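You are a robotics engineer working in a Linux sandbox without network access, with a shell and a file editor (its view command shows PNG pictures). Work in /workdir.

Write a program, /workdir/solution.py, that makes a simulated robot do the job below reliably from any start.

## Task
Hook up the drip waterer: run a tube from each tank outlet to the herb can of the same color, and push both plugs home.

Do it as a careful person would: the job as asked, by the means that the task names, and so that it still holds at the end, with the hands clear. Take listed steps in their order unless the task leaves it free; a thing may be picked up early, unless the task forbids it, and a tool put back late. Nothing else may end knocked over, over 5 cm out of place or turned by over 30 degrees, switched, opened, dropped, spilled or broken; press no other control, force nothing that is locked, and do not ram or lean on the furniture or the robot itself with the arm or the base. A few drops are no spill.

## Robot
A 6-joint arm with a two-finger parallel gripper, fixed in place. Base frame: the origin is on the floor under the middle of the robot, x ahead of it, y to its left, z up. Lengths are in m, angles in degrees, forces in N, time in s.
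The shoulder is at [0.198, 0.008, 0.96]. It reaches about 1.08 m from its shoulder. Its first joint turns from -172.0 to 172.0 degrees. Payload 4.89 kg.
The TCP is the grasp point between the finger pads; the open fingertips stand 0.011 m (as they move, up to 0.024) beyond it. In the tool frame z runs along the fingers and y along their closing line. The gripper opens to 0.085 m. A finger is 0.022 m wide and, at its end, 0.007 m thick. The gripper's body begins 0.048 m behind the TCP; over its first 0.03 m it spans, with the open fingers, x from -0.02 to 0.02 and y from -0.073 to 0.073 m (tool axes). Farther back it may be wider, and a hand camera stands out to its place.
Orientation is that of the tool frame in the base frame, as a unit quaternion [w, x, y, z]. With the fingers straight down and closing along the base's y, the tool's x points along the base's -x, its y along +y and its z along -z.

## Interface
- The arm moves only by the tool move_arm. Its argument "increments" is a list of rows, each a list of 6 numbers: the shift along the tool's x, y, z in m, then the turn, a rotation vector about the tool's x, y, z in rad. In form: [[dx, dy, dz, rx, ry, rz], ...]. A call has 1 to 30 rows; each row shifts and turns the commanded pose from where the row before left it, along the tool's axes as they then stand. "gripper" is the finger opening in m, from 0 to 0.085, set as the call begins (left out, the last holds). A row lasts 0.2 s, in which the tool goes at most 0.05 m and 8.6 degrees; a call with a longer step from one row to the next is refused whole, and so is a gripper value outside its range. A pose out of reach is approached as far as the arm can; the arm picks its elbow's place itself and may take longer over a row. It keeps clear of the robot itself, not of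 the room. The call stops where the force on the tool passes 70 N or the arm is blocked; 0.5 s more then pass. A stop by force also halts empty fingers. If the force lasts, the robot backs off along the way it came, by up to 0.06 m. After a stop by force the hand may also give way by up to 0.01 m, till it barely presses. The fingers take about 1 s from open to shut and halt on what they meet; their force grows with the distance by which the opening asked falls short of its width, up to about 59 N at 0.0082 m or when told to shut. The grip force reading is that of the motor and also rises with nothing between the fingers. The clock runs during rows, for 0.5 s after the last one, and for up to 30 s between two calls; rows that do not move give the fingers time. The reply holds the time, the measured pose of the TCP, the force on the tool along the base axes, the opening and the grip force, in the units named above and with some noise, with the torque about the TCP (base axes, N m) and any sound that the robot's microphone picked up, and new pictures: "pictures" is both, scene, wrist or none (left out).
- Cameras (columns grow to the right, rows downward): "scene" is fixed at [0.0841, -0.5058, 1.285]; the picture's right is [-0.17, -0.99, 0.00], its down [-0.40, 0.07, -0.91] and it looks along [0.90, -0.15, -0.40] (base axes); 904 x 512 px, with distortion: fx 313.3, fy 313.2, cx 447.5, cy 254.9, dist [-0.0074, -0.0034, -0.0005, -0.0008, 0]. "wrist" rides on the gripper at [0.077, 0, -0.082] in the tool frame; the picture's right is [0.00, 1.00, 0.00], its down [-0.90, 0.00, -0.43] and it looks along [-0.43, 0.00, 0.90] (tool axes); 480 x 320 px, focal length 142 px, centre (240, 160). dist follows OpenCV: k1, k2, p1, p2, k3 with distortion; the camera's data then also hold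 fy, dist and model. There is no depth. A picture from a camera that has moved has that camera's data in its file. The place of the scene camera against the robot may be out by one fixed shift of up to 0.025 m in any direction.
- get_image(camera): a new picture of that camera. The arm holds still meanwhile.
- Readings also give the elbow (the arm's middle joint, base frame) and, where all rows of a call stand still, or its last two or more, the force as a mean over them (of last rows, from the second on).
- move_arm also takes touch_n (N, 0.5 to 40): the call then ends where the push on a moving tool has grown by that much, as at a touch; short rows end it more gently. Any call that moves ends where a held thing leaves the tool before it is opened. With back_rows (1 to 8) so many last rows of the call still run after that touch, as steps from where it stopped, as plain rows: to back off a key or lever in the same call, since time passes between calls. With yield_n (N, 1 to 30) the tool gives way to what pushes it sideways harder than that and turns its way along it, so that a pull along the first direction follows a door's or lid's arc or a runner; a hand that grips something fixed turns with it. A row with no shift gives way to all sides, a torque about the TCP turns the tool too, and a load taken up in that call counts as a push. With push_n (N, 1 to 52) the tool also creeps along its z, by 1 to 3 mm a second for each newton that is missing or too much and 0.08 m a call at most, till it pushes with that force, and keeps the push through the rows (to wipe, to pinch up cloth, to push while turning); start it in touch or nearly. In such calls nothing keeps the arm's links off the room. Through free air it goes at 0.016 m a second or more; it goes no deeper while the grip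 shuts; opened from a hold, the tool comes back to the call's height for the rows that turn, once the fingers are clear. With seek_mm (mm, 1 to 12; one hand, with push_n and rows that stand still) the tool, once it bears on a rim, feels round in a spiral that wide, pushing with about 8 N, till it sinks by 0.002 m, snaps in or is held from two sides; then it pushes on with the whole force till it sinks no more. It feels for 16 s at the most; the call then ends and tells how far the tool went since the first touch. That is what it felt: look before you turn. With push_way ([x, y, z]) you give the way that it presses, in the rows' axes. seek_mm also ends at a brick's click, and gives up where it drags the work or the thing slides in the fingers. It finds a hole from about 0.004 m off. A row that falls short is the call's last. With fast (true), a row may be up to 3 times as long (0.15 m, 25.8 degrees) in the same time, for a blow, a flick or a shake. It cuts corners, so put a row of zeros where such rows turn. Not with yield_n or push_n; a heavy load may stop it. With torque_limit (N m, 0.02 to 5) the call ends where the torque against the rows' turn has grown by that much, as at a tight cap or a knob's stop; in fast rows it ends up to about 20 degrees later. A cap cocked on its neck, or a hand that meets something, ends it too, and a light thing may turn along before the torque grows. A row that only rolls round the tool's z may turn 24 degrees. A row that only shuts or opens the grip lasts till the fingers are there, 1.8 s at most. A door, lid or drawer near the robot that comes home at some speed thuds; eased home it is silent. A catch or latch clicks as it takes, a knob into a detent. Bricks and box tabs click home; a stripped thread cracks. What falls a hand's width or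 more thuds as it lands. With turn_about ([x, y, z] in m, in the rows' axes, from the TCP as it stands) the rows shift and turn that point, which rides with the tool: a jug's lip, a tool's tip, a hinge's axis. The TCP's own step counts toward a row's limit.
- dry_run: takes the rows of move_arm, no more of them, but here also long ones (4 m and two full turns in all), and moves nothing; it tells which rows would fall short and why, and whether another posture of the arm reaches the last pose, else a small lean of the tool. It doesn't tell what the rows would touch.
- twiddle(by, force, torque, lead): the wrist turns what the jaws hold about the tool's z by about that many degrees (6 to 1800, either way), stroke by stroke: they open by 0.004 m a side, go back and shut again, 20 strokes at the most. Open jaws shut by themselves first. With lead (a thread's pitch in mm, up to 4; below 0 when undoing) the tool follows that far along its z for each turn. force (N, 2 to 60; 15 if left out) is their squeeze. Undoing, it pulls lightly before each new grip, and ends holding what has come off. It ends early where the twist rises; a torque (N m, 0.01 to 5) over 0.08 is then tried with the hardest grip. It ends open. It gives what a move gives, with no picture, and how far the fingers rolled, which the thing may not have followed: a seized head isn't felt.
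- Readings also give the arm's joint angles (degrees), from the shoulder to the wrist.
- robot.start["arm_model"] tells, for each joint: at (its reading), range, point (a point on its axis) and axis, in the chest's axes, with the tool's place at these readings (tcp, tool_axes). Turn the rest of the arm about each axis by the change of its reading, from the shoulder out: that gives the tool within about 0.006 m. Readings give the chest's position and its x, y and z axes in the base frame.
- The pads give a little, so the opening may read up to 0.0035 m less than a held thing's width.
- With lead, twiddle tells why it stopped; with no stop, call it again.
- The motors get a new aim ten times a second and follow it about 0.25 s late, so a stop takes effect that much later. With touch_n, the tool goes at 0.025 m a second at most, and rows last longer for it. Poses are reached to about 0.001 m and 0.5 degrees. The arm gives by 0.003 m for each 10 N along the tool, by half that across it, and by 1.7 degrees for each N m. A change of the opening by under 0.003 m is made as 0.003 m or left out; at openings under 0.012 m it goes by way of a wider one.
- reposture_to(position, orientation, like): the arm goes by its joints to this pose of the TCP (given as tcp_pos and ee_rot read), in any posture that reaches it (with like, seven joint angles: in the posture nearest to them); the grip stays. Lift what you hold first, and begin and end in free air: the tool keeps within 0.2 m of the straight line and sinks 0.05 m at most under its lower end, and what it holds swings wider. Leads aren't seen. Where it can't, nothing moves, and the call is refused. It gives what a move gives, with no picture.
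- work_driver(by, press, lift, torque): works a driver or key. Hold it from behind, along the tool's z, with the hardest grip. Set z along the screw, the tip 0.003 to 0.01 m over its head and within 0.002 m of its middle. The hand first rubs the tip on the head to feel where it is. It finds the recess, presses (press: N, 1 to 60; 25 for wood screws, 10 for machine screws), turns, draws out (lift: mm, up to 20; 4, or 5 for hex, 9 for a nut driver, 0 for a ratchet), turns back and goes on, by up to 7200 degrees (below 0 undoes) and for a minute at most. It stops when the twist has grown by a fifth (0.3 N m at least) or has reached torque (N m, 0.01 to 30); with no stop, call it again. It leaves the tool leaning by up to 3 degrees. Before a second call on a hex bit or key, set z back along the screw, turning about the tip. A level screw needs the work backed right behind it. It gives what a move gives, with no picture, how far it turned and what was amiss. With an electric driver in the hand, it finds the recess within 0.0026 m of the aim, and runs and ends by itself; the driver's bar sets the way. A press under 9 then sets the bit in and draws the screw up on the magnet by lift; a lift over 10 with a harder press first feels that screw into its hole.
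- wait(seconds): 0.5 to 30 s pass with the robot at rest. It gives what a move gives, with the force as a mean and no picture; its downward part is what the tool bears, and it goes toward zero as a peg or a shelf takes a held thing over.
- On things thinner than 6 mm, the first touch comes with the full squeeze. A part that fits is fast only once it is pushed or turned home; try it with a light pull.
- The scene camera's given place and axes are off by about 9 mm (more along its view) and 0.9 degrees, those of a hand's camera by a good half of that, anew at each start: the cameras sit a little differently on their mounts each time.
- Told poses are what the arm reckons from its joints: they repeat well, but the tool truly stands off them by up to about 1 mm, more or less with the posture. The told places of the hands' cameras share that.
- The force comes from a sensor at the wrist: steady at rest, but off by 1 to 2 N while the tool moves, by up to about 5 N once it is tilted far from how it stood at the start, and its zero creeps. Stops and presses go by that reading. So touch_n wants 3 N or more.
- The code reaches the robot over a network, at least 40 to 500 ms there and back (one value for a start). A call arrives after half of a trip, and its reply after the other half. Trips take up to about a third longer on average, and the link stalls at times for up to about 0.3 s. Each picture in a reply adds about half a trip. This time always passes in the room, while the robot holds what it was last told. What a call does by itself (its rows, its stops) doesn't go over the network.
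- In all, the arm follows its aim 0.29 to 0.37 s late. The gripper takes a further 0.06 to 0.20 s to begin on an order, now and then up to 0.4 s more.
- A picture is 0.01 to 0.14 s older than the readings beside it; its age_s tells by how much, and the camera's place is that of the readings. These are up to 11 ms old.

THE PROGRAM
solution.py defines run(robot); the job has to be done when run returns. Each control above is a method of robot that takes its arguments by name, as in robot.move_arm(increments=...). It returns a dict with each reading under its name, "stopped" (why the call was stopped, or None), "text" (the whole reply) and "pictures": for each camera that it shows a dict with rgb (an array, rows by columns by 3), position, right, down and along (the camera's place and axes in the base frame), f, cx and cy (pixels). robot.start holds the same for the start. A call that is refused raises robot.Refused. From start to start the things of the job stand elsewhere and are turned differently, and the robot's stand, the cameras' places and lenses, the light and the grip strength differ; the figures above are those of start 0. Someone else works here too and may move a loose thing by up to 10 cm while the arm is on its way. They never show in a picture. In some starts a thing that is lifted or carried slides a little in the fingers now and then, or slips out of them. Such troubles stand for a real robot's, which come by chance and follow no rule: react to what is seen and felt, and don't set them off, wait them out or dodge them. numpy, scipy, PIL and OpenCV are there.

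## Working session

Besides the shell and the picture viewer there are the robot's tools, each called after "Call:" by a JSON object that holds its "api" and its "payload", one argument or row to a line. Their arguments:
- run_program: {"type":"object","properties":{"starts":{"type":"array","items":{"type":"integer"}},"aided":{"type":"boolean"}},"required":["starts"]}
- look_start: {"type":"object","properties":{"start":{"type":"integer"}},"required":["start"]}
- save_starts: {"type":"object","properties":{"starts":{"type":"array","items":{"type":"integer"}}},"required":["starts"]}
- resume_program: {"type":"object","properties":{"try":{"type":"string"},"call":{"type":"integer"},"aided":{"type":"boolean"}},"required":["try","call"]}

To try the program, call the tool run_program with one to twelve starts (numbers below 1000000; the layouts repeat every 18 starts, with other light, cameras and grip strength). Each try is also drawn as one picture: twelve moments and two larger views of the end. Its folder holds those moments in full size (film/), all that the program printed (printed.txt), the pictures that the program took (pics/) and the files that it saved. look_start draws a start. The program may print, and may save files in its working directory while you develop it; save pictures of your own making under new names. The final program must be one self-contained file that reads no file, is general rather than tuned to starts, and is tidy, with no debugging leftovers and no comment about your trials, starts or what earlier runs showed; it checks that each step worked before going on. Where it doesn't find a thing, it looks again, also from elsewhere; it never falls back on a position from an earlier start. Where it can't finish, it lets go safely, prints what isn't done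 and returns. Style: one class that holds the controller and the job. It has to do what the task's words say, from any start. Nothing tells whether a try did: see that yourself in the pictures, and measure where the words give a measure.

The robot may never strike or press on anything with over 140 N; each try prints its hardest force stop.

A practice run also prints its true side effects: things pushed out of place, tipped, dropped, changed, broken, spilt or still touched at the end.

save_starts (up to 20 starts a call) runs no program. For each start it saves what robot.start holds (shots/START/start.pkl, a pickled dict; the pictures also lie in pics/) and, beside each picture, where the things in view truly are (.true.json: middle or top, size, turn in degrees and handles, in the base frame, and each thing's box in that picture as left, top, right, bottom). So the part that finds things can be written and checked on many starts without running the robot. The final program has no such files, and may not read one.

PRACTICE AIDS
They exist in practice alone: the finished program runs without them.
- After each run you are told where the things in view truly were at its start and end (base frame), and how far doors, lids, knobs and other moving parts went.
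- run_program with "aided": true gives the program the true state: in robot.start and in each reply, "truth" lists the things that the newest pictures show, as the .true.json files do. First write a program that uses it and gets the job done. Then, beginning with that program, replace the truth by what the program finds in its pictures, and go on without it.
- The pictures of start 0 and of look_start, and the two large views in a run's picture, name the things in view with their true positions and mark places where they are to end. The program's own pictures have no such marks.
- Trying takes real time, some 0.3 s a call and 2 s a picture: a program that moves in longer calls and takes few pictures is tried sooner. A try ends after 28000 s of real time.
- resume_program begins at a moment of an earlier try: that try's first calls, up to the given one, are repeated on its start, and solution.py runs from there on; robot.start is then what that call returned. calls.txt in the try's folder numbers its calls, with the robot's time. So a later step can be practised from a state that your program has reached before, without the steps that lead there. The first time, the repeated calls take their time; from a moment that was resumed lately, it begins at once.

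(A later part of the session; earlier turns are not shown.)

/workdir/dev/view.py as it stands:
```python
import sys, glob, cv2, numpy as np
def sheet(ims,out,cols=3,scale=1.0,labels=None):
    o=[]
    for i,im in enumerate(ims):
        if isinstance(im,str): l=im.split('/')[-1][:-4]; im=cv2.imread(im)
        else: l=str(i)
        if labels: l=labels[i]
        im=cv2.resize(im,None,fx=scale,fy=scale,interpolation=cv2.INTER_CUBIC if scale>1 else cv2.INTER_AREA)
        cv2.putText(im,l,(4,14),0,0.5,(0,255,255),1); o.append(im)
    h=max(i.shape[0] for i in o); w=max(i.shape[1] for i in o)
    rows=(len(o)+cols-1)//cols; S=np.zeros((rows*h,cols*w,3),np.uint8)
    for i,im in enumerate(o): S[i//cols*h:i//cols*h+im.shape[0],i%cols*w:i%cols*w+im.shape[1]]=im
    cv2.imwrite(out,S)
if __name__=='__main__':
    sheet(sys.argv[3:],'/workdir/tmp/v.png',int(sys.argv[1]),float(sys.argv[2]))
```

Call:
{"api": "run_program", "payload": {
  "starts": [0,1,2,4,7,10,12,14,17],
  "aided": true
}}

```text
start 0: the program ran to its end; ended at 1141 s after 418 calls; force stops 0; side effects: none; picture: runs/016_start0/film.png
truly, at the start (base frame, m): drip tube middle [0.51, 0.044, 0.743]; tube plug middle [0.615, 0.024, 0.747], turned -111.0 degrees; tube plug middle [0.601, -0.014, 0.747], turned -111.0 degrees; drip tube middle [0.534, -0.17, 0.743]; tube plug middle [0.626, -0.115, 0.747], turned -70.0 degrees; tube plug middle [0.64, -0.153, 0.747], turned -70.0 degrees; drip tube middle [0.466, -0.236, 0.743]; tube plug middle [0.569, -0.206, 0.747], turned -84.0 degrees; tube plug middle [0.573, -0.246, 0.747], turned -84.0 degrees; drip tube middle [0.555, -0.298, 0.745]; tube plug middle [0.642, -0.234, 0.747], turned -62.0 degrees; tube plug middle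 [0.658, -0.27, 0.747], turned -64.0 degrees; drip tube middle [0.549, -0.368, 0.744]; tube plug middle [0.652, -0.375, 0.747], turned -107.0 degrees; tube plug middle [0.65, -0.414, 0.747], turned -105.0 degrees; drip tube middle [0.449, -0.514, 0.743]
truly, at the end (base frame, m): drip tube middle [0.651, -0.191, 0.843]; tube plug middle [0.77, -0.241, 0.898], turned -91.0 degrees; tube plug middle [0.67, -0.113, 0.774], turned -89.0 degrees; drip tube middle [0.652, -0.115, 0.84]; tube plug middle [0.669, -0.177, 0.774], turned -90.0 degrees; drip tube middle [0.654, -0.353, 0.835]; tube plug middle [0.67, -0.433, 0.774], turned -91.0 degrees; tube plug middle [0.77, -0.305, 0.898], turned -90.0 degrees; drip tube middle [0.653, -0.345, 0.824]; tube plug middle [0.67, -0.241, 0.774], turned -90.0 degrees; tube plug middle [0.77, -0.369, 0.898], turned -90.0 degrees; drip tube middle [0.61, -0.369, 0.789]; tube plug middle [0.67, -0.497, 0.774], turned 92.0 degrees; tube plug middle [0.532, -0.267, 0.748], turned 68.0 degrees; drip tube middle [0.668, -0.275, 0.857]; tube plug middle [0.67, -0.305, 0.774], turned -90.0 degrees
l last):
  File "solution.py", line 1232, in run
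    job.work()
    ~~~~~~~~^^
  File "solution.py", line 1175, in work
    self.finish_tube(half_done[0])
    ~~~~~~~~~~~~~~~~^^^^^^^^^^^^^^
  File "solution.py", line 1139, in finish_tube
    raise RuntimeError("no partner")
RuntimeError: no partner

start 1: the program ran to its end; ended at 1037 s after 411 calls; force stops 0; side effects: none; picture: runs/016_start1/film.png
truly, at the start (base frame, m): drip tube middle [0.377, -0.319, 0.744]; tube plug middle [0.435, -0.407, 0.748], turned -157.0 degrees; tube plug middle [0.407, -0.422, 0.747], turned -154.0 degrees; drip tube middle [0.442, -0.399, 0.743]; tube plug middle [0.521, -0.471, 0.747], turned -144.0 degrees; tube plug middle [0.49, -0.496, 0.747], turned -143.0 degrees; drip tube middle [0.227, -0.53, 0.743]; tube plug middle [0.333, -0.537, 0.747], turned -99.0 degrees; tube plug middle [0.326, -0.576, 0.747], turned -99.0 degrees; drip tube middle [0.147, -0.563, 0.746]; tube plug middle [0.253, -0.589, 0.747], turned 82.0 degrees; tube plug middle [0.237, -0.603, 0.749], turned 56.0 degrees; drip tube middle [0.109, -0.607, 0.743]; tube plug middle [0.211, -0.632, 0.747], turned -119.0 degrees; tube plug middle [0.191, -0.685, 0.747], turned -124.0 degrees; drip tube middle [0.046, -0.586, 0.744]
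truly, at the end (base frame, m): drip tube middle [0.417, -0.504, 0.835]; tube plug middle [0.5, -0.589, 0.898], turned -135.0 degrees; tube plug middle [0.384, -0.563, 0.774], turned -135.0 degrees; drip tube middle [0.355, -0.554, 0.844]; tube plug middle [0.41, -0.679, 0.898], turned -135.0 degrees; tube plug middle [0.429, -0.518, 0.774], turned -134.0 degrees; drip tube middle [0.275, -0.657, 0.84]; tube plug middle [0.319, -0.77, 0.898], turned -136.0 degrees; tube plug middle [0.339, -0.609, 0.774], turned -134.0 degrees; drip tube middle [0.173, -0.722, 0.85]; tube plug middle [0.158, -0.79, 0.774], turned 45.0 degrees; tube plug middle [0.274, -0.815, 0.898], turned 44.0 degrees; drip tube middle [0.244, -0.668, 0.841]; tube plug middle [0.203, -0.744, 0.774], turned -136.0 degrees; tube plug middle [0.364, -0.725, 0.898], turned -133.0 degrees; drip tube middle [0.33, -0.577, 0.845]
filled [0, 1, 2, 3, 4, 5, 6, 7, 8, 9, 10, 11, 12, 13]

start 2: the program ran to its end; ended at 885 s after 342 calls; force stops 0; side effects: none; picture: runs/016_start2/film.png
truly, at the start (base frame, m): drip tube middle [0.735, -0.123, 0.742]; tube plug middle [0.787, -0.217, 0.747], turned -162.0 degrees; tube plug middle [0.749, -0.229, 0.747], turned -162.0 degrees; drip tube middle [0.55, -0.234, 0.743]; tube plug middle [0.655, -0.254, 0.747], turned -111.0 degrees; tube plug middle [0.641, -0.291, 0.747], turned -111.0 degrees; drip tube middle [0.356, -0.27, 0.743]; tube plug middle [0.447, -0.326, 0.748], turned -132.0 degrees; tube plug middle [0.421, -0.356, 0.747], turned -132.0 degrees; drip tube middle [0.455, -0.324, 0.743]; tube plug middle [0.52, -0.41, 0.747], turned -153.0 degrees; tube plug middle [0.484, -0.428, 0.747], turned -153.0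 degrees; drip tube middle [0.321, -0.401, 0.743]; tube plug middle [0.411, -0.46, 0.747], turned -134.0 degrees; tube plug middle [0.383, -0.488, 0.747], turned -134.0 degrees; drip tube middle [0.272, -0.501, 0.743]
truly, at the end (base frame, m): drip tube middle [0.473, -0.434, 0.844]; tube plug middle [0.531, -0.558, 0.898], turned -134.0 degrees; tube plug middle [0.55, -0.397, 0.774], turned -135.0 degrees; drip tube middle [0.571, -0.362, 0.828]; tube plug middle [0.667, -0.422, 0.898], turned -135.0 degrees; tube plug middle [0.505, -0.442, 0.774], turned -135.0 degrees; drip tube middle [0.623, -0.307, 0.855]; tube plug middle [0.712, -0.377, 0.898], turned 46.0 degrees; tube plug middle [0.596, -0.351, 0.774], turned 44.0 degrees; drip tube middle [0.384, -0.526, 0.841]; tube plug middle [0.441, -0.648, 0.898], turned -136.0 degrees; tube plug middle [0.46, -0.487, 0.774], turned -135.0 degrees; drip tube middle [0.573, -0.352, 0.835]; tube plug middle [0.621, -0.467, 0.899], turned -135.0 degrees; tube plug middle [0.641, -0.306, 0.774], turned -135.0 degrees; drip tube middle [0.465, -0.47, 0.834]
filled [0, 1, 2, 3, 4, 5, 6, 7, 8, 9, 10, 11, 12, 13]

start 4: the program ran to its end; ended at 1255 s after 443 calls; force stops 0; side effects: none; picture: runs/016_start4/film.png
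truly, at the start (base frame, m): drip tube middle [0.673, 0.21, 0.743]; tube plug middle [0.779, 0.196, 0.747], turned -108.0 degrees; tube plug middle [0.767, 0.158, 0.747], turned -108.0 degrees; drip tube middle [0.586, -0.007, 0.743]; tube plug middle [0.676, 0.051, 0.747], turned -68.0 degrees; tube plug middle [0.691, 0.014, 0.747], turned -68.0 degrees; drip tube middle [0.55, -0.111, 0.743]; tube plug middle [0.634, -0.044, 0.747], turned -63.0 degrees; tube plug middle [0.653, -0.08, 0.747], turned -63.0 degrees; drip tube middle [0.532, -0.196, 0.744]; tube plug middle [0.619, -0.134, 0.747], turned -64.0 degrees; tube plug middle [0.63, -0.157, 0.748], turned -58.0 degrees; drip tube middle [0.567, -0.221, 0.744]; tube plug middle [0.674, -0.218, 0.747], turned -99.0 degrees; tube plug middle [0.669, -0.254, 0.747], turned -98.0 degrees; drip tube middle [0.564, -0.349, 0.745]
truly, at the end (base frame, m): drip tube middle [0.702, -0.043, 0.839]; tube plug middle [0.82, -0.091, 0.898], turned -91.0 degrees; tube plug middle [0.72, 0.037, 0.774], turned -89.0 degrees; drip tube middle [0.702, 0.038, 0.838]; tube plug middle [0.82, 0.037, 0.898], turned -90.0 degrees; tube plug middle [0.72, -0.027, 0.774], turned -90.0 degrees; drip tube middle [0.708, -0.192, 0.836]; tube plug middle [0.72, -0.091, 0.774], turned -90.0 degrees; tube plug middle [0.82, -0.219, 0.898], turned -90.0 degrees; drip tube middle [0.649, -0.266, 0.759]; tube plug middle [0.72, -0.347, 0.774], turned -90.0 degrees; tube plug middle [0.7, -0.116, 0.756], turned 158.0 degrees; drip tube middle [0.697, -0.077, 0.839]; tube plug middle [0.72, -0.155, 0.774], turned -90.0 degrees; tube plug middle [0.82, -0.027, 0.898], turned -89.0 degrees; drip tube middle [0.704, -0.285, 0.846]
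l last):
  File "solution.py", line 1232, in run
    job.work()
    ~~~~~~~~^^
  File "solution.py", line 1175, in work
    self.finish_tube(half_done[0])
    ~~~~~~~~~~~~~~~~^^^^^^^^^^^^^^
  File "solution.py", line 1139, in finish_tube
    raise RuntimeError("no partner")
RuntimeError: no partner

start 7: the program ran to its end; ended at 1201 s after 480 calls; force stops 1, the hardest at 94 N; side effects: none; picture: runs/016_start7/film.png
truly, at the start (base frame, m): drip tube middle [0.528, -0.038, 0.743]; tube plug middle [0.627, -0.079, 0.747], turned -124.0 degrees; tube plug middle [0.605, -0.113, 0.747], turned -124.0 degrees; drip tube middle [0.539, -0.203, 0.743]; tube plug middle [0.643, -0.175, 0.747], turned -85.0 degrees; tube plug middle [0.646, -0.215, 0.747], turned -85.0 degrees; drip tube middle [0.484, -0.294, 0.743]; tube plug middle [0.573, -0.234, 0.747], turned -67.0 degrees; tube plug middle [0.589, -0.271, 0.747], turned -67.0 degrees; drip tube middle [0.474, -0.38, 0.744]; tube plug middle [0.568, -0.333, 0.747], turned -74.0 degrees; tube plug middle [0.58, -0.362, 0.748], turned -71.0 degrees; drip tube middle [0.519, -0.415, 0.744]; tube plug middle [0.628, -0.435, 0.747], turned -108.0 degrees; tube plug middle [0.605, -0.474, 0.747], turned -111.0 degrees; drip tube middle [0.542, -0.56, 0.743]
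truly, at the end (base frame, m): drip tube middle [0.671, -0.152, 0.817]; tube plug middle [0.77, -0.163, 0.898], turned -90.0 degrees; tube plug middle [0.668, -0.228, 0.774], turned -88.0 degrees; drip tube middle [0.553, -0.16, 0.751]; tube plug middle [0.626, -0.188, 0.748], turned -124.0 degrees; tube plug middle [0.67, -0.163, 0.774], turned -90.0 degrees; drip tube middle [0.664, -0.373, 0.835]; tube plug middle [0.77, -0.419, 0.898], turned -91.0 degrees; tube plug middle [0.67, -0.291, 0.774], turned -89.0 degrees; drip tube middle [0.597, -0.348, 0.756]; tube plug middle [0.496, -0.319, 0.748], turned 64.0 degrees; tube plug middle [0.506, -0.294, 0.749], turned 72.0 degrees; drip tube middle [0.647, -0.272, 0.836]; tube plug middle [0.67, -0.355, 0.774], turned -91.0 degrees; tube plug middle [0.77, -0.227, 0.898], turned -90.0 degrees; drip tube middle [0.655, -0.521, 0.826]
l last):
  File "solution.py", line 1232, in run
    job.work()
    ~~~~~~~~^^
  File "solution.py", line 1175, in work
    self.finish_tube(half_done[0])
    ~~~~~~~~~~~~~~~~^^^^^^^^^^^^^^
  File "solution.py", line 1139, in finish_tube
    raise RuntimeError("no partner")
RuntimeError: no partner

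start 10: the program ran to its end; ended at 1205 s after 450 calls; force stops 0; side effects: none; picture: runs/016_start10/film.png
truly, at the start (base frame, m): drip tube middle [0.535, 0.448, 0.743]; tube plug middle [0.636, 0.483, 0.747], turned -81.0 degrees; tube plug middle [0.642, 0.444, 0.747], turned -81.0 degrees; drip tube middle [0.528, 0.373, 0.743]; tube plug middle [0.631, 0.404, 0.747], turned -84.0 degrees; tube plug middle [0.635, 0.364, 0.747], turned -84.0 degrees; drip tube middle [0.547, 0.264, 0.744]; tube plug middle [0.638, 0.323, 0.748], turned -68.0 degrees; tube plug middle [0.654, 0.281, 0.748], turned -68.0 degrees; drip tube middle [0.588, 0.254, 0.745]; tube plug middle [0.696, 0.232, 0.747], turned -113.0 degrees; tube plug middle [0.668, 0.18, 0.747], turned -122.0 degrees; drip tube middle [0.556, 0.169, 0.743]; tube plug middle [0.654, 0.126, 0.747], turned -125.0 degrees; tube plug middle [0.631, 0.093, 0.747], turned -125.0 degrees; drip tube middle [0.527, -0.015, 0.743]
truly, at the end (base frame, m): drip tube middle [0.692, 0.305, 0.843]; tube plug middle [0.82, 0.259, 0.898], turned -89.0 degrees; tube plug middle [0.72, 0.387, 0.774], turned -89.0 degrees; drip tube middle [0.7, 0.174, 0.827]; tube plug middle [0.82, 0.131, 0.898], turned -91.0 degrees; tube plug middle [0.72, 0.259, 0.773], turned -89.0 degrees; drip tube middle [0.704, 0.397, 0.838]; tube plug middle [0.82, 0.387, 0.898], turned -90.0 degrees; tube plug middle [0.72, 0.323, 0.774], turned -91.0 degrees; drip tube middle [0.71, 0.291, 0.824]; tube plug middle [0.82, 0.323, 0.898], turned -90.0 degrees; tube plug middle [0.72, 0.195, 0.774], turned -91.0 degrees; drip tube middle [0.755, 0.055, 0.869]; tube plug middle [0.819, 0.003, 0.898],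 turned -90.0 degrees; tube plug middle [0.72, 0.131, 0.775], turned -89.0 degrees; drip tube middle [0.715, 0.149, 0.832]
filled [0, 1, 2, 3, 4, 5, 6, 7, 8, 9, 10, 11, 12, 13]

start 12: the program ran to its end; ended at 867 s after 323 calls; force stops 0; side effects: none; picture: runs/016_start12/film.png
truly, at the start (base frame, m): drip tube middle [0.284, 0.442, 0.744]; tube plug middle [0.37, 0.511, 0.747], turned -61.0 degrees; tube plug middle [0.393, 0.451, 0.748], turned -75.0 degrees; drip tube middle [0.381, 0.458, 0.743]; tube plug middle [0.452, 0.534, 0.747], turned -58.0 degrees; tube plug middle [0.486, 0.499, 0.747], turned -59.0 degrees; drip tube middle [0.484, 0.353, 0.746]; tube plug middle [0.526, 0.451, 0.747], turned 160.0 degrees; tube plug middle [0.545, 0.433, 0.749], turned 135.0 degrees; drip tube middle [0.51, 0.353, 0.749]; tube plug middle [0.595, 0.406, 0.748], turned 131.0 degrees; tube plug middle [0.614, 0.375, 0.747], turned 95.0 degrees; drip tube middle [0.61, 0.187, 0.743]; tube plug middle [0.657, 0.282, 0.747], turned -37.0 degrees; tube plug middle [0.689, 0.261, 0.747], turned -38.0 degrees; drip tube middle [0.594, 0.122, 0.745]
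truly, at the end (base frame, m): drip tube middle [0.572, 0.373, 0.81]; tube plug middle [0.563, 0.455, 0.774], turned -44.0 degrees; tube plug middle [0.561, 0.456, 0.752], turned 31.0 degrees; drip tube middle [0.637, 0.347, 0.841]; tube plug middle [0.77, 0.39, 0.898], turned -46.0 degrees; tube plug middle [0.608, 0.409, 0.774], turned -44.0 degrees; drip tube middle [0.588, 0.417, 0.841]; tube plug middle [0.634, 0.525, 0.898], turned 135.0 degrees; tube plug middle [0.654, 0.364, 0.774], turned 134.0 degrees; drip tube middle [0.748, 0.25, 0.84]; tube plug middle [0.86, 0.299, 0.898], turned 139.0 degrees; tube plug middle [0.699, 0.319, 0.774], turned 135.0 degrees; drip tube middle [0.663, 0.335, 0.834]; tube plug middle [0.725, 0.435, 0.898], turned -45.0 degrees; tube plug middle [0.744, 0.273, 0.774], turned -45.0 degrees; drip tube middle [0.619, 0.094, 0.743]
l last):
  File "solution.py", line 1232, in run
    job.work()
    ~~~~~~~~^^
  File "solution.py", line 1175, in work
    self.finish_tube(half_done[0])
    ~~~~~~~~~~~~~~~~^^^^^^^^^^^^^^
  File "solution.py", line 1139, in finish_tube
    raise RuntimeError("no partner")
RuntimeError: no partner

start 14: the program ran to its end; ended at 1432 s after 646 calls; force stops 0; side effects: none; picture: runs/016_start14/film.png
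truly, at the start (base frame, m): drip tube middle [0.732, -0.471, 0.743]; tube plug middle [0.787, -0.56, 0.747], turned -162.0 degrees; tube plug middle [0.751, -0.579, 0.747], turned -161.0 degrees; drip tube middle [0.667, -0.44, 0.744]; tube plug middle [0.682, -0.543, 0.747], turned 179.0 degrees; tube plug middle [0.661, -0.547, 0.747], turned -175.0 degrees; drip tube middle [0.531, -0.37, 0.745]; tube plug middle [0.577, -0.467, 0.747], turned -170.0 degrees; tube plug middle [0.526, -0.48, 0.747], turned -170.0 degrees; drip tube middle [0.5, -0.363, 0.745]; tube plug middle [0.464, -0.464, 0.748], turned 148.0 degrees; tube plug middle [0.431, -0.444, 0.747], turned 150.0 degrees; drip tube middle [0.351, -0.357, 0.743]; tube plug middle [0.386, -0.459, 0.747], turned -172.0 degrees; tube plug middle [0.346, -0.465, 0.747], turned -172.0 degrees; drip tube middle [0.154, -0.516, 0.743]
truly, at the end (base frame, m): drip tube middle [0.631, -0.533, 0.842]; tube plug middle [0.637, -0.67, 0.898], turned -180.0 degrees; tube plug middle [0.573, -0.567, 0.775], turned -179.0 degrees; drip tube middle [0.427, -0.541, 0.842]; tube plug middle [0.381, -0.67, 0.898], turned 179.0 degrees; tube plug middle [0.509, -0.567, 0.774], turned -179.0 degrees; drip tube middle [0.545, -0.576, 0.81]; tube plug middle [0.573, -0.67, 0.898], turned 180.0 degrees; tube plug middle [0.445, -0.57, 0.774], turned 179.0 degrees; drip tube middle [0.53, -0.567, 0.777]; tube plug middle [0.465, -0.513, 0.753], turned -10.0 degrees; tube plug middle [0.441, -0.517, 0.748], turned 57.0 degrees; drip tube middle [0.298, -0.542, 0.839]; tube plug middle [0.253, -0.67, 0.897], turned 179.0 degrees; tube plug middle [0.381, -0.57, 0.774], turned -180.0 degrees; drip tube middle [0.308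, -0.545, 0.85]
t()
    ~~~~~~~~~~~~~~~^^
  File "solution.py", line 1212, in checkpoint
    if len(self.robot.log) > getattr(self, 'max_calls', 640): raise RuntimeError('too many calls')
                                                              ^^^^^^^^^^^^^^^^^^^^^^^^^^^^^^^^^^^^
RuntimeError: too many calls

start 17: the program ran to its end; ended at 707 s after 247 calls; force stops 0; side effects: none; picture: runs/016_start17/film.png
truly, at the start (base frame, m): drip tube middle [0.561, -0.236, 0.743]; tube plug middle [0.667, -0.251, 0.747], turned -109.0 degrees; tube plug middle [0.654, -0.289, 0.747], turned -109.0 degrees; drip tube middle [0.472, -0.281, 0.743]; tube plug middle [0.548, -0.357, 0.747], turned -146.0 degrees; tube plug middle [0.515, -0.38, 0.747], turned -146.0 degrees; drip tube middle [0.358, -0.31, 0.744]; tube plug middle [0.436, -0.381, 0.747], turned -142.0 degrees; tube plug middle [0.414, -0.401, 0.747], turned -140.0 degrees; drip tube middle [0.382, -0.377, 0.744]; tube plug middle [0.471, -0.438, 0.747], turned -134.0 degrees; tube plug middle [0.456, -0.448, 0.747], turned -123.0 degrees; drip tube middle [0.342, -0.426, 0.745]; tube plug middle [0.395, -0.521, 0.747], turned -159.0 degrees; tube plug middle [0.36, -0.528, 0.747], turned -158.0 degrees; drip tube middle [0.167, -0.714, 0.743]
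truly, at the end (base frame, m): drip tube middle [0.561, -0.236, 0.743]; tube plug middle [0.667, -0.251, 0.747], turned -109.0 degrees; tube plug middle [0.654, -0.289, 0.747], turned -109.0 degrees; drip tube middle [0.472, -0.281, 0.743]; tube plug middle [0.548, -0.357, 0.747], turned -146.0 degrees; tube plug middle [0.515, -0.38, 0.747], turned -146.0 degrees; drip tube middle [0.352, -0.42, 0.753]; tube plug middle [0.46, -0.376, 0.748], turned -84.0 degrees; tube plug middle [0.435, -0.512, 0.774], turned -136.0 degrees; drip tube middle [0.324, -0.46, 0.761]; tube plug middle [0.445, -0.438, 0.748], turned -94.0 degrees; tube plug middle [0.367, -0.569, 0.754], turned -128.0 degrees; drip tube middle [0.319, -0.599, 0.835]; tube plug middle [0.37, -0.719, 0.898], turned -136.0 degrees; tube plug middle [0.389, -0.558, 0.774], turned -134.0 degrees; drip tube middle [0.328, -0.626, 0.834]
l last):
  File "solution.py", line 1232, in run
    job.work()
    ~~~~~~~~^^
  File "solution.py", line 1175, in work
    self.finish_tube(half_done[0])
    ~~~~~~~~~~~~~~~~^^^^^^^^^^^^^^
  File "solution.py", line 1139, in finish_tube
    raise RuntimeError("no partner")
RuntimeError: no partner
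```

```bash
cd /workdir && cat > dev/ev.sh <<'EOF'
#!/bin/bash
# short event list of a run dir
grep -E "START|FINISH|wished|corrected|drag|FAILED|STOPPED|risk|Error|fetch|again|unplug|GIVE" $1/out.txt | sed -E 's/[()]//g; s/([0-9]\.[0-9]{2})[0-9]+/\1/g; s/ +/ /g; s/\[ /[/g; s/ \]/]/g; s/0\.([0-9])/.\1/g; s/START/S/; s/FINISH/F/; s/ under 0//' | cut -c1-${2:-70} | awk '{printf "%s | ", $0} END {print ""}'
EOF
cat > dev/maps.sh <<'EOF'
#!/bin/bash
# dev/maps.sh rundir from to [scale cols]: sheet of the maps between two calls
cd /workdir; F=$(for f in $1/map_*.png; do n=${f##*_}; n=$((10#${n%.png})); [ $n -ge $2 -a $n -le $3 ] && echo $f; done); python3 dev/view.py ${5:-3} ${4:-0.9} $F
EOF
chmod +x dev/maps.sh
for s in 0 4 7 12 14 17; do echo == $s; dev/ev.sh runs/016_start$s; done; dev/maps.sh runs/016_start0 0 500
```

```text
== 0
[20] S 1 2.03 | [29] seek it sank and bears again, or is held from [-3.64 .63 1.10] [. | [41] F 1 [-.04 -.2] .00 | [50] seek it sank and bears again, or is held from [-2.59 1.94 .75] [. | [63] S 0 .39 | [72] seek it sank and bears again, or is held from [-4.61 1.45 .20] [. | [85] F 0 [-.11 -.31] .00 | [94] seek it sank and bears again, or is held from [-2.75 .7 .65] [.00 | [107] S 2 3.71 | [116] seek it sank and bears again, or is held from [-1.87 .70 .90] [. | [129] F 2 [-.01 -.05] .12 under 1 | [129] risk inf | [129] drag [-.01 -.05] -3.0 [-.02 .06] 18.0 1.35 | [132] STOPPED [-.07 -.02 .00 -.54 0. 0.] [-.4 1. 1.1] stopped in row 5 | [155] F 2 [-.02 .02] .38 | [155] risk .0 | [155] drag [-.02 .02] 11.24 [-.02 -.01] .0 .76 | [171] F 2 [-.05 .02] .02 | [180] seek it sank and bears again, or is held from [-4.10 1.55 .65] [ | [193] S 3 4.19 | [216] F 3 [-.14 .13] .00 under 1 | [238] S 4 4.40 | [247] seek it sank and bears again, or is held from [-4.13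 1.56 1.00]  | [260] F 4 [-.15 .20] .00 | [269] seek it sank and bears again, or is held from [-3.97 -.78 .55] [ | [282] wished [-.09 .11] 5.18 7.90 best [-.11 -.09] 11.50 | [282] drag [-.09 .11] 116.98 [-.04 -.01] 18.0 .47 | [298] wished [-.15 .07] 6.24 6.93 best [-.11 -.09] 11.50 | [298] drag [-.15 .07] 142.60 [-.00 -.06] 18.0 .83 | [314] S 5 11.50 | [335] F 5 [-.17 .00] .00 under 2 | [344] seek it sank and bears again, or is held from [-3.08 1.67 1.15]  | [358] wished [-.15 .05] 8.77 6.53 best [-.15 .05] 15.30 | [358] drag [-.15 .05] 144.0 [-.00 -.06] 18.0 .83 | [384] S 6 1.78 | [393] seek it sank and bears again, or is held from [-5.19 2.22 1.70]  | [418] F 6 None None | [418] Traceback most recent call last: | File "solution.py", line 1232 | 
== 4
[21] S 1 1.47 | [44] F 1 [-.05 -.20] .00 | [66] S 0 .48 | [76] seek it sank and bears again, or is held from [-5.14 -.43 .59] [. | [90] F 0 [-.12 -.32] .00 | [99] seek it sank and bears again, or is held from [-5.86 -1.21 2.34]  | [111] S 2 4.04 | [129] seek it sank and bears again, or is held from [-6.11 -.89 -1.40] | [142] F 2 [-.02 -.04] .00 | [142] risk inf | [142] drag [-.02 -.04] -8.56 [-.01 .05] 18.0 .24 | [149] STOPPED [-.08 -.00 .02 .14 0. 0.] [-.7 -1.1 1.2] stopped in row  | [158] F 2 [-.03 .02] .00 | [165] corrected [0. 0. -0.] 28.0 | [167] seek it sank and bears again, or is held from [-4.19 -.76 2.03]  | [180] S 3 4.20 under 1 | [211] F 3 [-.05 .11] .00 under 1 | [220] seek it sank and bears again, or is held from [-1.97 -.43 1.04]  | [245] S 4 1.57 | [254] seek it sank and bears again, or is held from [-4.69 -.54 1.09]  | [277] F 4 [-.12 .19] .00 | [286] seek it sank and bears again, or is held from [-3.21 -1.02 1.14] | [310] S 5 1.24 | [331] F 5 [-.12 .24] .00 | [340] seek it sank and bears again, or is held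 from [-2.15 -.39 .84] [ | [362] wished [-.17 -0.] 11.76 inf best [-.17 -0.] inf | [362] drag [-.17 -0.] -162.0 [.03 -.08] 36.0 6.90 | [388] wished [-.11 -.09] 12.13 6.06 best [-.11 -.09] 18.19 | [388] drag [-.11 -.09] -133.67 [-.00 -.03] 1.0 3.54 | [394] FAILED to take the tube | [411] S 6 17.02 | [420] seek it sank and bears again, or is held from [-6.66 -.80 1.69]  | [443] F 6 None None | [443] Traceback most recent call last: | File "solution.py", line 1232 | 
== 7
[20] S 2 1.47 | [29] seek it sank and bears again, or is held from [-3.07 1.61 1.75] [ | [44] F 2 [-.09 -.12] .00 | [47] STOPPED [-.09 -.12 .01 -.64 .31 0.] [1. -.3 .5] stopped in row 5: | [53] seek it sank and bears again, or is held from [-6.73 2.01 4.29] [ | [66] S 1 3.65 | [75] seek it sank and bears again, or is held from [-5.21 1.37 1.85] [ | [88] F 1 [-.05 -.26] .00 | [97] seek it sank and bears again, or is held from [-3.41 1.77 -.40] [ | [109] S 3 4.14 under 1 | [118] seek it sank and bears again, or is held from [-4.32 1.54 -.04]  | [131] F 3 [-.07 .13] .00 under 1 | [140] seek it sank and bears again, or is held from [-6.26 1.80 3.59]  | [153] S 4 6.01 under 2 | [171] corrected [.00 0. .00] 24.0 | [173] seek it sank and bears again, or is held from [-1.95 1.88 1.04]  | [182] corrected [.00 -0. .00] 24.0 | [191] FAILED to plug in 4 | [204] S 4 1.62 | [213] seek it sank and bears again, or is held from [-5.48 1.28 .95] [ | [227] F 4 [-.12 .19] .00 | [236] seek it sank and bears again, or is held from [-6.44 2.18 1.29]  | [251] wished [-.06 .27] 1.78 6.99 best [-.06 .27] 8.78 | [251] drag [-.06 .27] 18.0 [-.00 -.05] -18.0 .47 | [267] S 5 1.54 | [276] seek it sank and bears again, or is held from [-5.34 1.61 .35] [ | [288] F 5 [-.12 .25] .00 | [310] wished [-.03 -.16] 3.84 inf best [-.03 -.18] 13.34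 | [310] drag [-.03 -.16] -21.57 [-.02 .08] 26.0 1.04 | [326] S 0 4.02 | [335] seek it sank and bears again, or is held from [-3.16 1.04 1.25]  | [349] F 0 [-.02 -.18] .00 | [349] risk inf | [349] drag [-.02 -.18] 18.13 [-.07 .04] 18.0 1.59 | [365] F 0 [-.04 -.14] .00 | [371] STOPPED [-.08 -.13 .03 .69 .31 .10] [26.1 -5. -8.5] stopped in r | [371] FAILED to plug in 9 | [384] F 0 [-.04 -.13] .00 | [384] risk inf | [384] drag [-.04 -.13] 4.94 [-.05 -.02] .0 .32 | [400] F 0 [-.05 -.15] .00 | [400] risk inf | [400] drag [-.05 -.15] 38.17 [-.02 -.00] .0 -.04 | [416] F 0 [-.05 -.16] .00 | [416] risk inf | [416] drag [-.05 -.16] 35.99 [-.03 -.00] .0 -.04 | [432] F 0 [-.05 -.16] .00 | [432] risk inf | [432] drag [-.05 -.16] 35.57 [-.03 -.00] .0 -.04 | [448] F 0 [-.05 -.16] .00 | [448] risk inf | [448] drag [-.05 -.16] 33.18 [-.03 -.00] .0 .07 | [464] F 0 [-.05 -.16] .00 | [464] risk inf | [464] drag [-.05 -.16] 34.98 [-.03 -.00] .0 -.04 | [480] F 0 [-.05 -.16] .00 | [480] Traceback most recent call last: | File "solution.py", line 1232 | 
== 12
[21] S 6 3.32 | [31] seek it sank and bears again, or is held from [-4.56 1.56 .17] [. | [54] F 6 [-.05 .31] .00 | [78] S 5 6.00 under 2 | [101] F 5 [-.03 .04] .00 under 1 | [123] S 4 4.62 under 1 | [146] F 4 [-.08 -.07] .23 under 1 | [146] risk 4.5 | [146] drag [-.08 -.07] -54.0 [-.04 -.05] -26.0 .64 | [153] STOPPED [-.14 -.09 .01 -1.51 0. 0.] [-.6 1.1 1.8] stopped in row | [162] F 4 [-.13 -.11] .46 under 1 | [162] risk 4.5 | [162] drag [-.13 -.11] -77.26 [-.04 -.03] -18.0 .55 | [169] STOPPED [-.16 -.12 .01 -1.62 0. 0.] [-.2 .6 1.5] stopped in row  | [178] F 4 [-.16 -.12] .14 | [188] seek it sank and bears again, or is held from [-2.92 .16 .04] [. | [201] S 3 2.44 | [210] seek it sank and bears again, or is held from [-4.31 1.26 -2.43] |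 [223] F 3 [-.18 -.10] .00 | [233] seek it sank and bears again, or is held from [-5.55 1.71 -.25]  | [245] S 2 3.80 under 1 | [254] seek it sank and bears again, or is held from [-3.10 2.15 .47] [ | [266] F 2 [-.09 -.25] .06 under 1 | [275] seek it sank and bears again, or is held from [-2.05 1.09 .94] [ | [289] S 1 6.82 | [323] F 1 None None | [323] Traceback most recent call last: | File "solution.py", line 1232 | 
== 14
[20] S 5 1.36 | [29] seek it sank and bears again, or is held from [-4.85 1.11 .64] [. | [43] F 5 [-.07 .24] .00 | [52] seek it sank and bears again, or is held from [-5.10 1.13 1.09] [ | [66] wished [.03 .24] .21 inf best [-.11 .1] 3.38 | [66] drag [.03 .24] -17.83 [-.07 -.00] -1.0 .98 | [83] S 6 .19 | [92] seek it sank and bears again, or is held from [-6.69 1.12 2.14] [ | [107] F 6 [-.03 .27] .00 | [130] S 4 3.38 | [161] F 4 [-.02 .03] .00 | [161] risk inf | [161] drag [-.02 .03] -3.45 [-.02 -.05] -18.0 .07 | [187] F 4 [-.04 -.02] .00 | [194] corrected [.00 -0. -.00] 26.0 | [209] S 3 6.45 under 2 | [218] seek it sank and bears again, or is held from [-4.68 .99 .44] [- | [231] F 3 [-.03 -.14] .05 under 3 | [240] seek it sank and bears again, or is held from [-1.94 1.31 1.90]  | [264] wished [-.03 -.21] 1.80 6.25 best [-.00 -.30] 6.57 | [264] drag [-.03 -.21] -2.16 [-.00 .03] 1.0 .72 | [280] S 2 1.70 | [314] F 2 [-.13 -.19] .00 | [323] seek it sank and bears again, or is held from [-4.14 .84 .19] [- | [345] S 1 1.90 | [355] seek it sank and bears again, or is held from [-5.40 .97 .14] [- | [363] corrected [-0. -0. -.00] 26.0 | [365] seek it sank and bears again, or is held from [-5.77 1.38 1.40]  | [389] F 1 [-.14 -.27] .00 | [398] seek it sank and bears again, or is held from [-4.89 .81 .49] [- | [411] wished [-.06 .00] 11.05 inf best [-.06 .00] inf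 | [411] drag [-.06 .00] 126.0 [.03 .03] -18.0 6.47 | [418] wished [-.06 .00] 1.88 inf best [-.06 .00] inf | [418] drag [-.06 .00] 126.0 [.03 .03] -18.0 6.47 | [425] wished [-.06 .00] 1.32 inf best [-.06 .00] inf | [425] drag [-.06 .00] 126.0 [.05 .04] -26.0 6.68 | [432] wished [-.06 .00] 1.31 inf best [-.06 .00] inf | [432] drag [-.06 .00] 126.0 [.04 .03] -18.0 6.47 | [439] wished [-.06 .00] 1.33 inf best [-.06 .00] inf | [439] drag [-.06 .00] 126.12 [.04 .03] -18.0 6.47 | [456] wished [-.06 .00] 1.81 inf best [-.06 .00] inf | [456] drag [-.06 .00] 126.08 [.07 .01] -26.0 6.68 | [473] wished [-.06 .00] 1.84 inf best [-.06 .00] inf | [473] drag [-.06 .00] 126.44 [.06 .01] -26.0 6.68 | [480] wished [-.06 .00] 1.43 inf best [-.06 .00] inf | [480] drag [-.06 .00] 126.0 [.03 .03] -18.0 6.57 | [487] wished [-.06 .00] 1.35 inf best [-.06 .00] inf | [487] drag [-.06 .00] 126.0 [.04 .03] -18.0 6.47 | [494] wished [-.06 .00] 1.51 inf best [-.06 .00] inf | [494] drag [-.06 .00] 125.98 [.04 .03] -18.0 6.65 | [501] wished [-.06 .00] 1.38 inf best [-.06 .00] inf | [501] drag [-.06 .00] 126.0 [.03 .03] -18.0 6.47 | [508] wished [-.06 .00] 1.52 inf best [-.06 .00] inf | [508] drag [-.06 .00] 126.0 [.04 .03] -18.0 6.47 | [515] wished [-.06 .00] 1.44 inf best [-.06 .00] inf | [515] drag [-.06 .00] 126.0 [.04 .03] -18.0 6.47 | [522] wished [-.06 .00] 1.40 inf best [-.06 .00] inf | [522] drag [-.06 .00] 126.13 [.04 .03] -18.0 6.47 | [529] wished [-.06 .00] 1.38 inf best [-.06 .00] inf | [529] drag [-.06 .00] 126.0 [.05 .04] -26.0 6.68 | [546] wished [-.06 -.01] 11.09 inf best [-.06 -.01] inf | [546] drag [-.06 -.01] 168.22 [.08 .01] -36.0 6.94 | [553] wished [-.06 .00] 1.49 inf best [-.06 .00] inf | [553] drag [-.06 .00] 126.0 [.03 .03] -18.0 6.62 | [570] wished [-.06 -.01] 11.09 inf best [-.06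 -.01] inf | [570] drag [-.06 -.01] 165.47 [.08 .02] -36.0 6.94 | [587] wished [-.06 .00] 1.58 inf best [-.06 .00] inf | [587] drag [-.06 .00] 126.23 [.06 .01] -26.0 6.68 | [594] wished [-.06 .00] 1.33 inf best [-.06 .00] inf | [594] drag [-.06 .00] 126.21 [.03 .03] -18.0 6.47 | [611] wished [-.06 -.01] 11.09 inf best [-.06 -.01] inf | [611] drag [-.06 -.01] 167.20 [.03 .08] -36.0 6.94 | [618] wished [-.06 .00] 1.32 inf best [-.06 .00] inf | [618] drag [-.06 .00] 126.00 [.04 .03] -18.0 6.47 | [625] wished [-.06 .00] 1.86 inf best [-.06 .00] inf | [625] drag [-.06 .00] 126.0 [.05 .04] -26.0 6.68 | [632] wished [-.06 .00] 1.32 inf best [-.06 .00] inf | [632] drag [-.06 .00] 126.0 [.04 .03] -18.0 6.47 | [639] wished [-.06 .00] 1.27 inf best [-.06 .00] inf | [639] drag [-.06 .00] 126.0 [.03 .03] -18.0 6.47 | [646] wished [-.06 .00] 1.57 inf best [-.06 .00] inf | [646] drag [-.06 .00] 126.0 [.03 .03] -18.0 6.47 | [646] Traceback most recent call last: | File "solution.py", line 1232 | 
== 17
[21] S 5 1.21 | [44] F 5 [-.08 .23] .00 | [68] S 6 2.72 | [77] seek it sank and bears again, or is held from [-5.08 .57 -.23] [. | [92] F 6 [-.04 .25] .00 | [102] seek it sank and bears again, or is held from [-4.49 -.56 1.51]  | [116] S 4 4.40 under 1 | [125] seek it sank and bears again, or is held from [-2.58 .93 .86] [. | [140] F 4 [-.03 -.05] .48 | [140] risk 8.26 | [140] drag [-.03 -.05] -19.37 [-.01 .04] 1.0 2.29 | [157] F 4 [-.02 .04] .15 under 1 | [157] risk inf | [157] drag [-.02 .04] 26.25 [-.07 .09] 36.0 4.70 | [174] F 4 [-.03 .08] .19 under 1 | [174] risk inf | [174] drag [-.03 .08] 32.39 [-.04 .04] 18.0 1.23 | [191] F 4 [-.07 .13] .04 under 1 | [214] S 3 2.18 | [221] corrected [-.00 -0. -.00] 18.0 | [223] seek it sank and bears again, or is held from [-5.45 -.55 2.16]  | [247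] F 3 None None | [247] Traceback most recent call last: | File "solution.py", line 1232 | 
```

```bash
cd /workdir && sed -i 's/|fetch|again|unplug|GIVE/|fetch|unplug|GIVE/; s/| cut -c1-${2:-70} |/| cut -c1-${2:-70} | head -${3:-40} |/' dev/ev.sh && dev/maps.sh runs/016_start0 100 500 0.85
```

```text
(no output)
```

View /workdir/tmp/v.png

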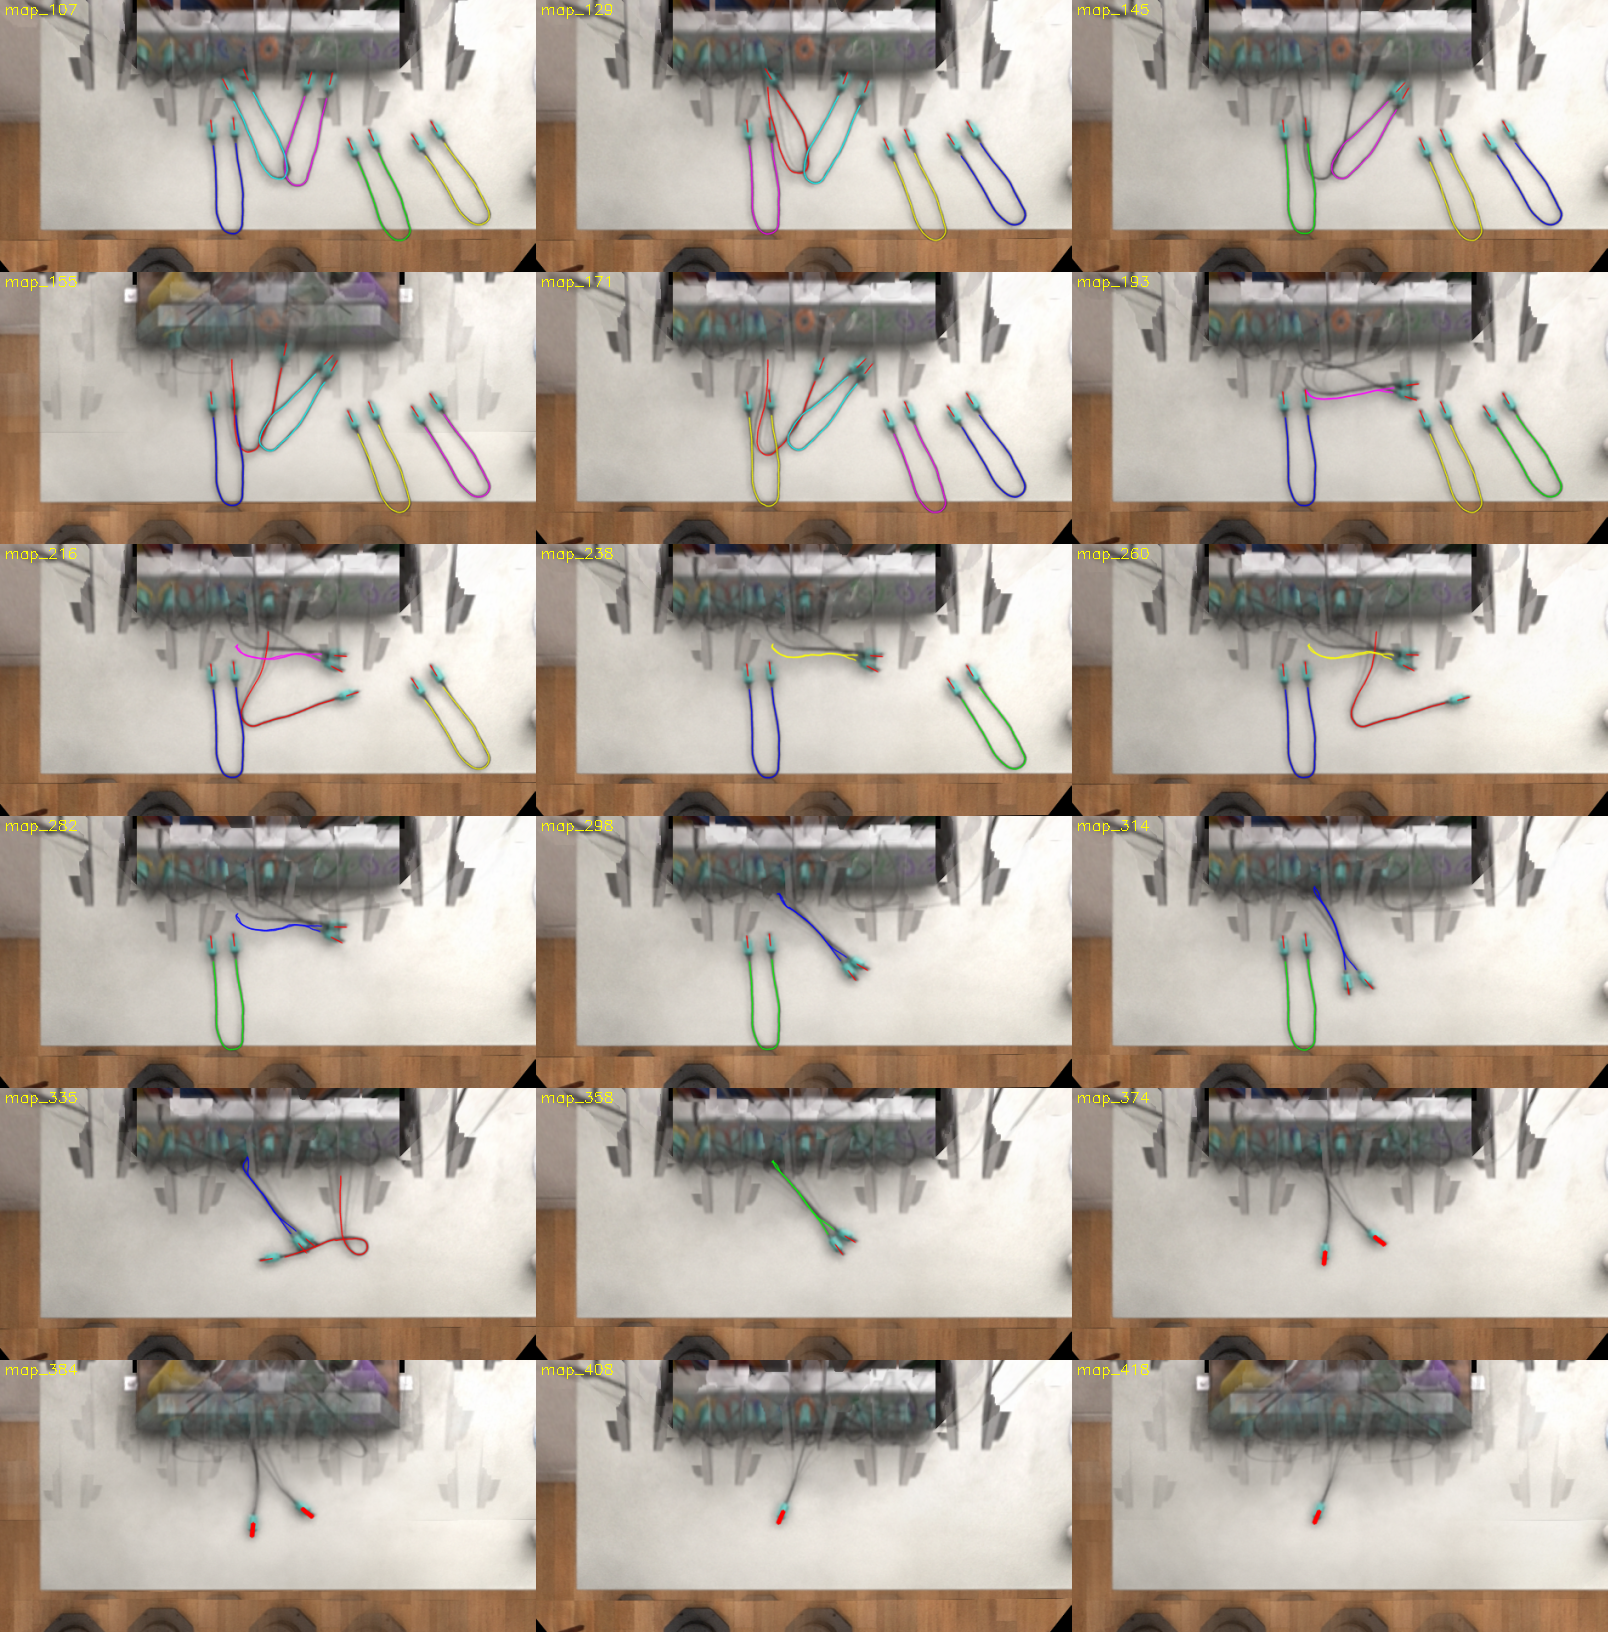

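```bash
cd /workdir && python3 dev/view.py 4 0.78 runs/016_start4/map_{111,142,180,211,245,362}.png runs/016_start14/map_{209,231,264,345,411}.png runs/016_start17/map_{116,140,157,191,214,247}.png runs/016_start12/map_{078,101,123,245,266,289,323}.png
```

```text
(no output)
```

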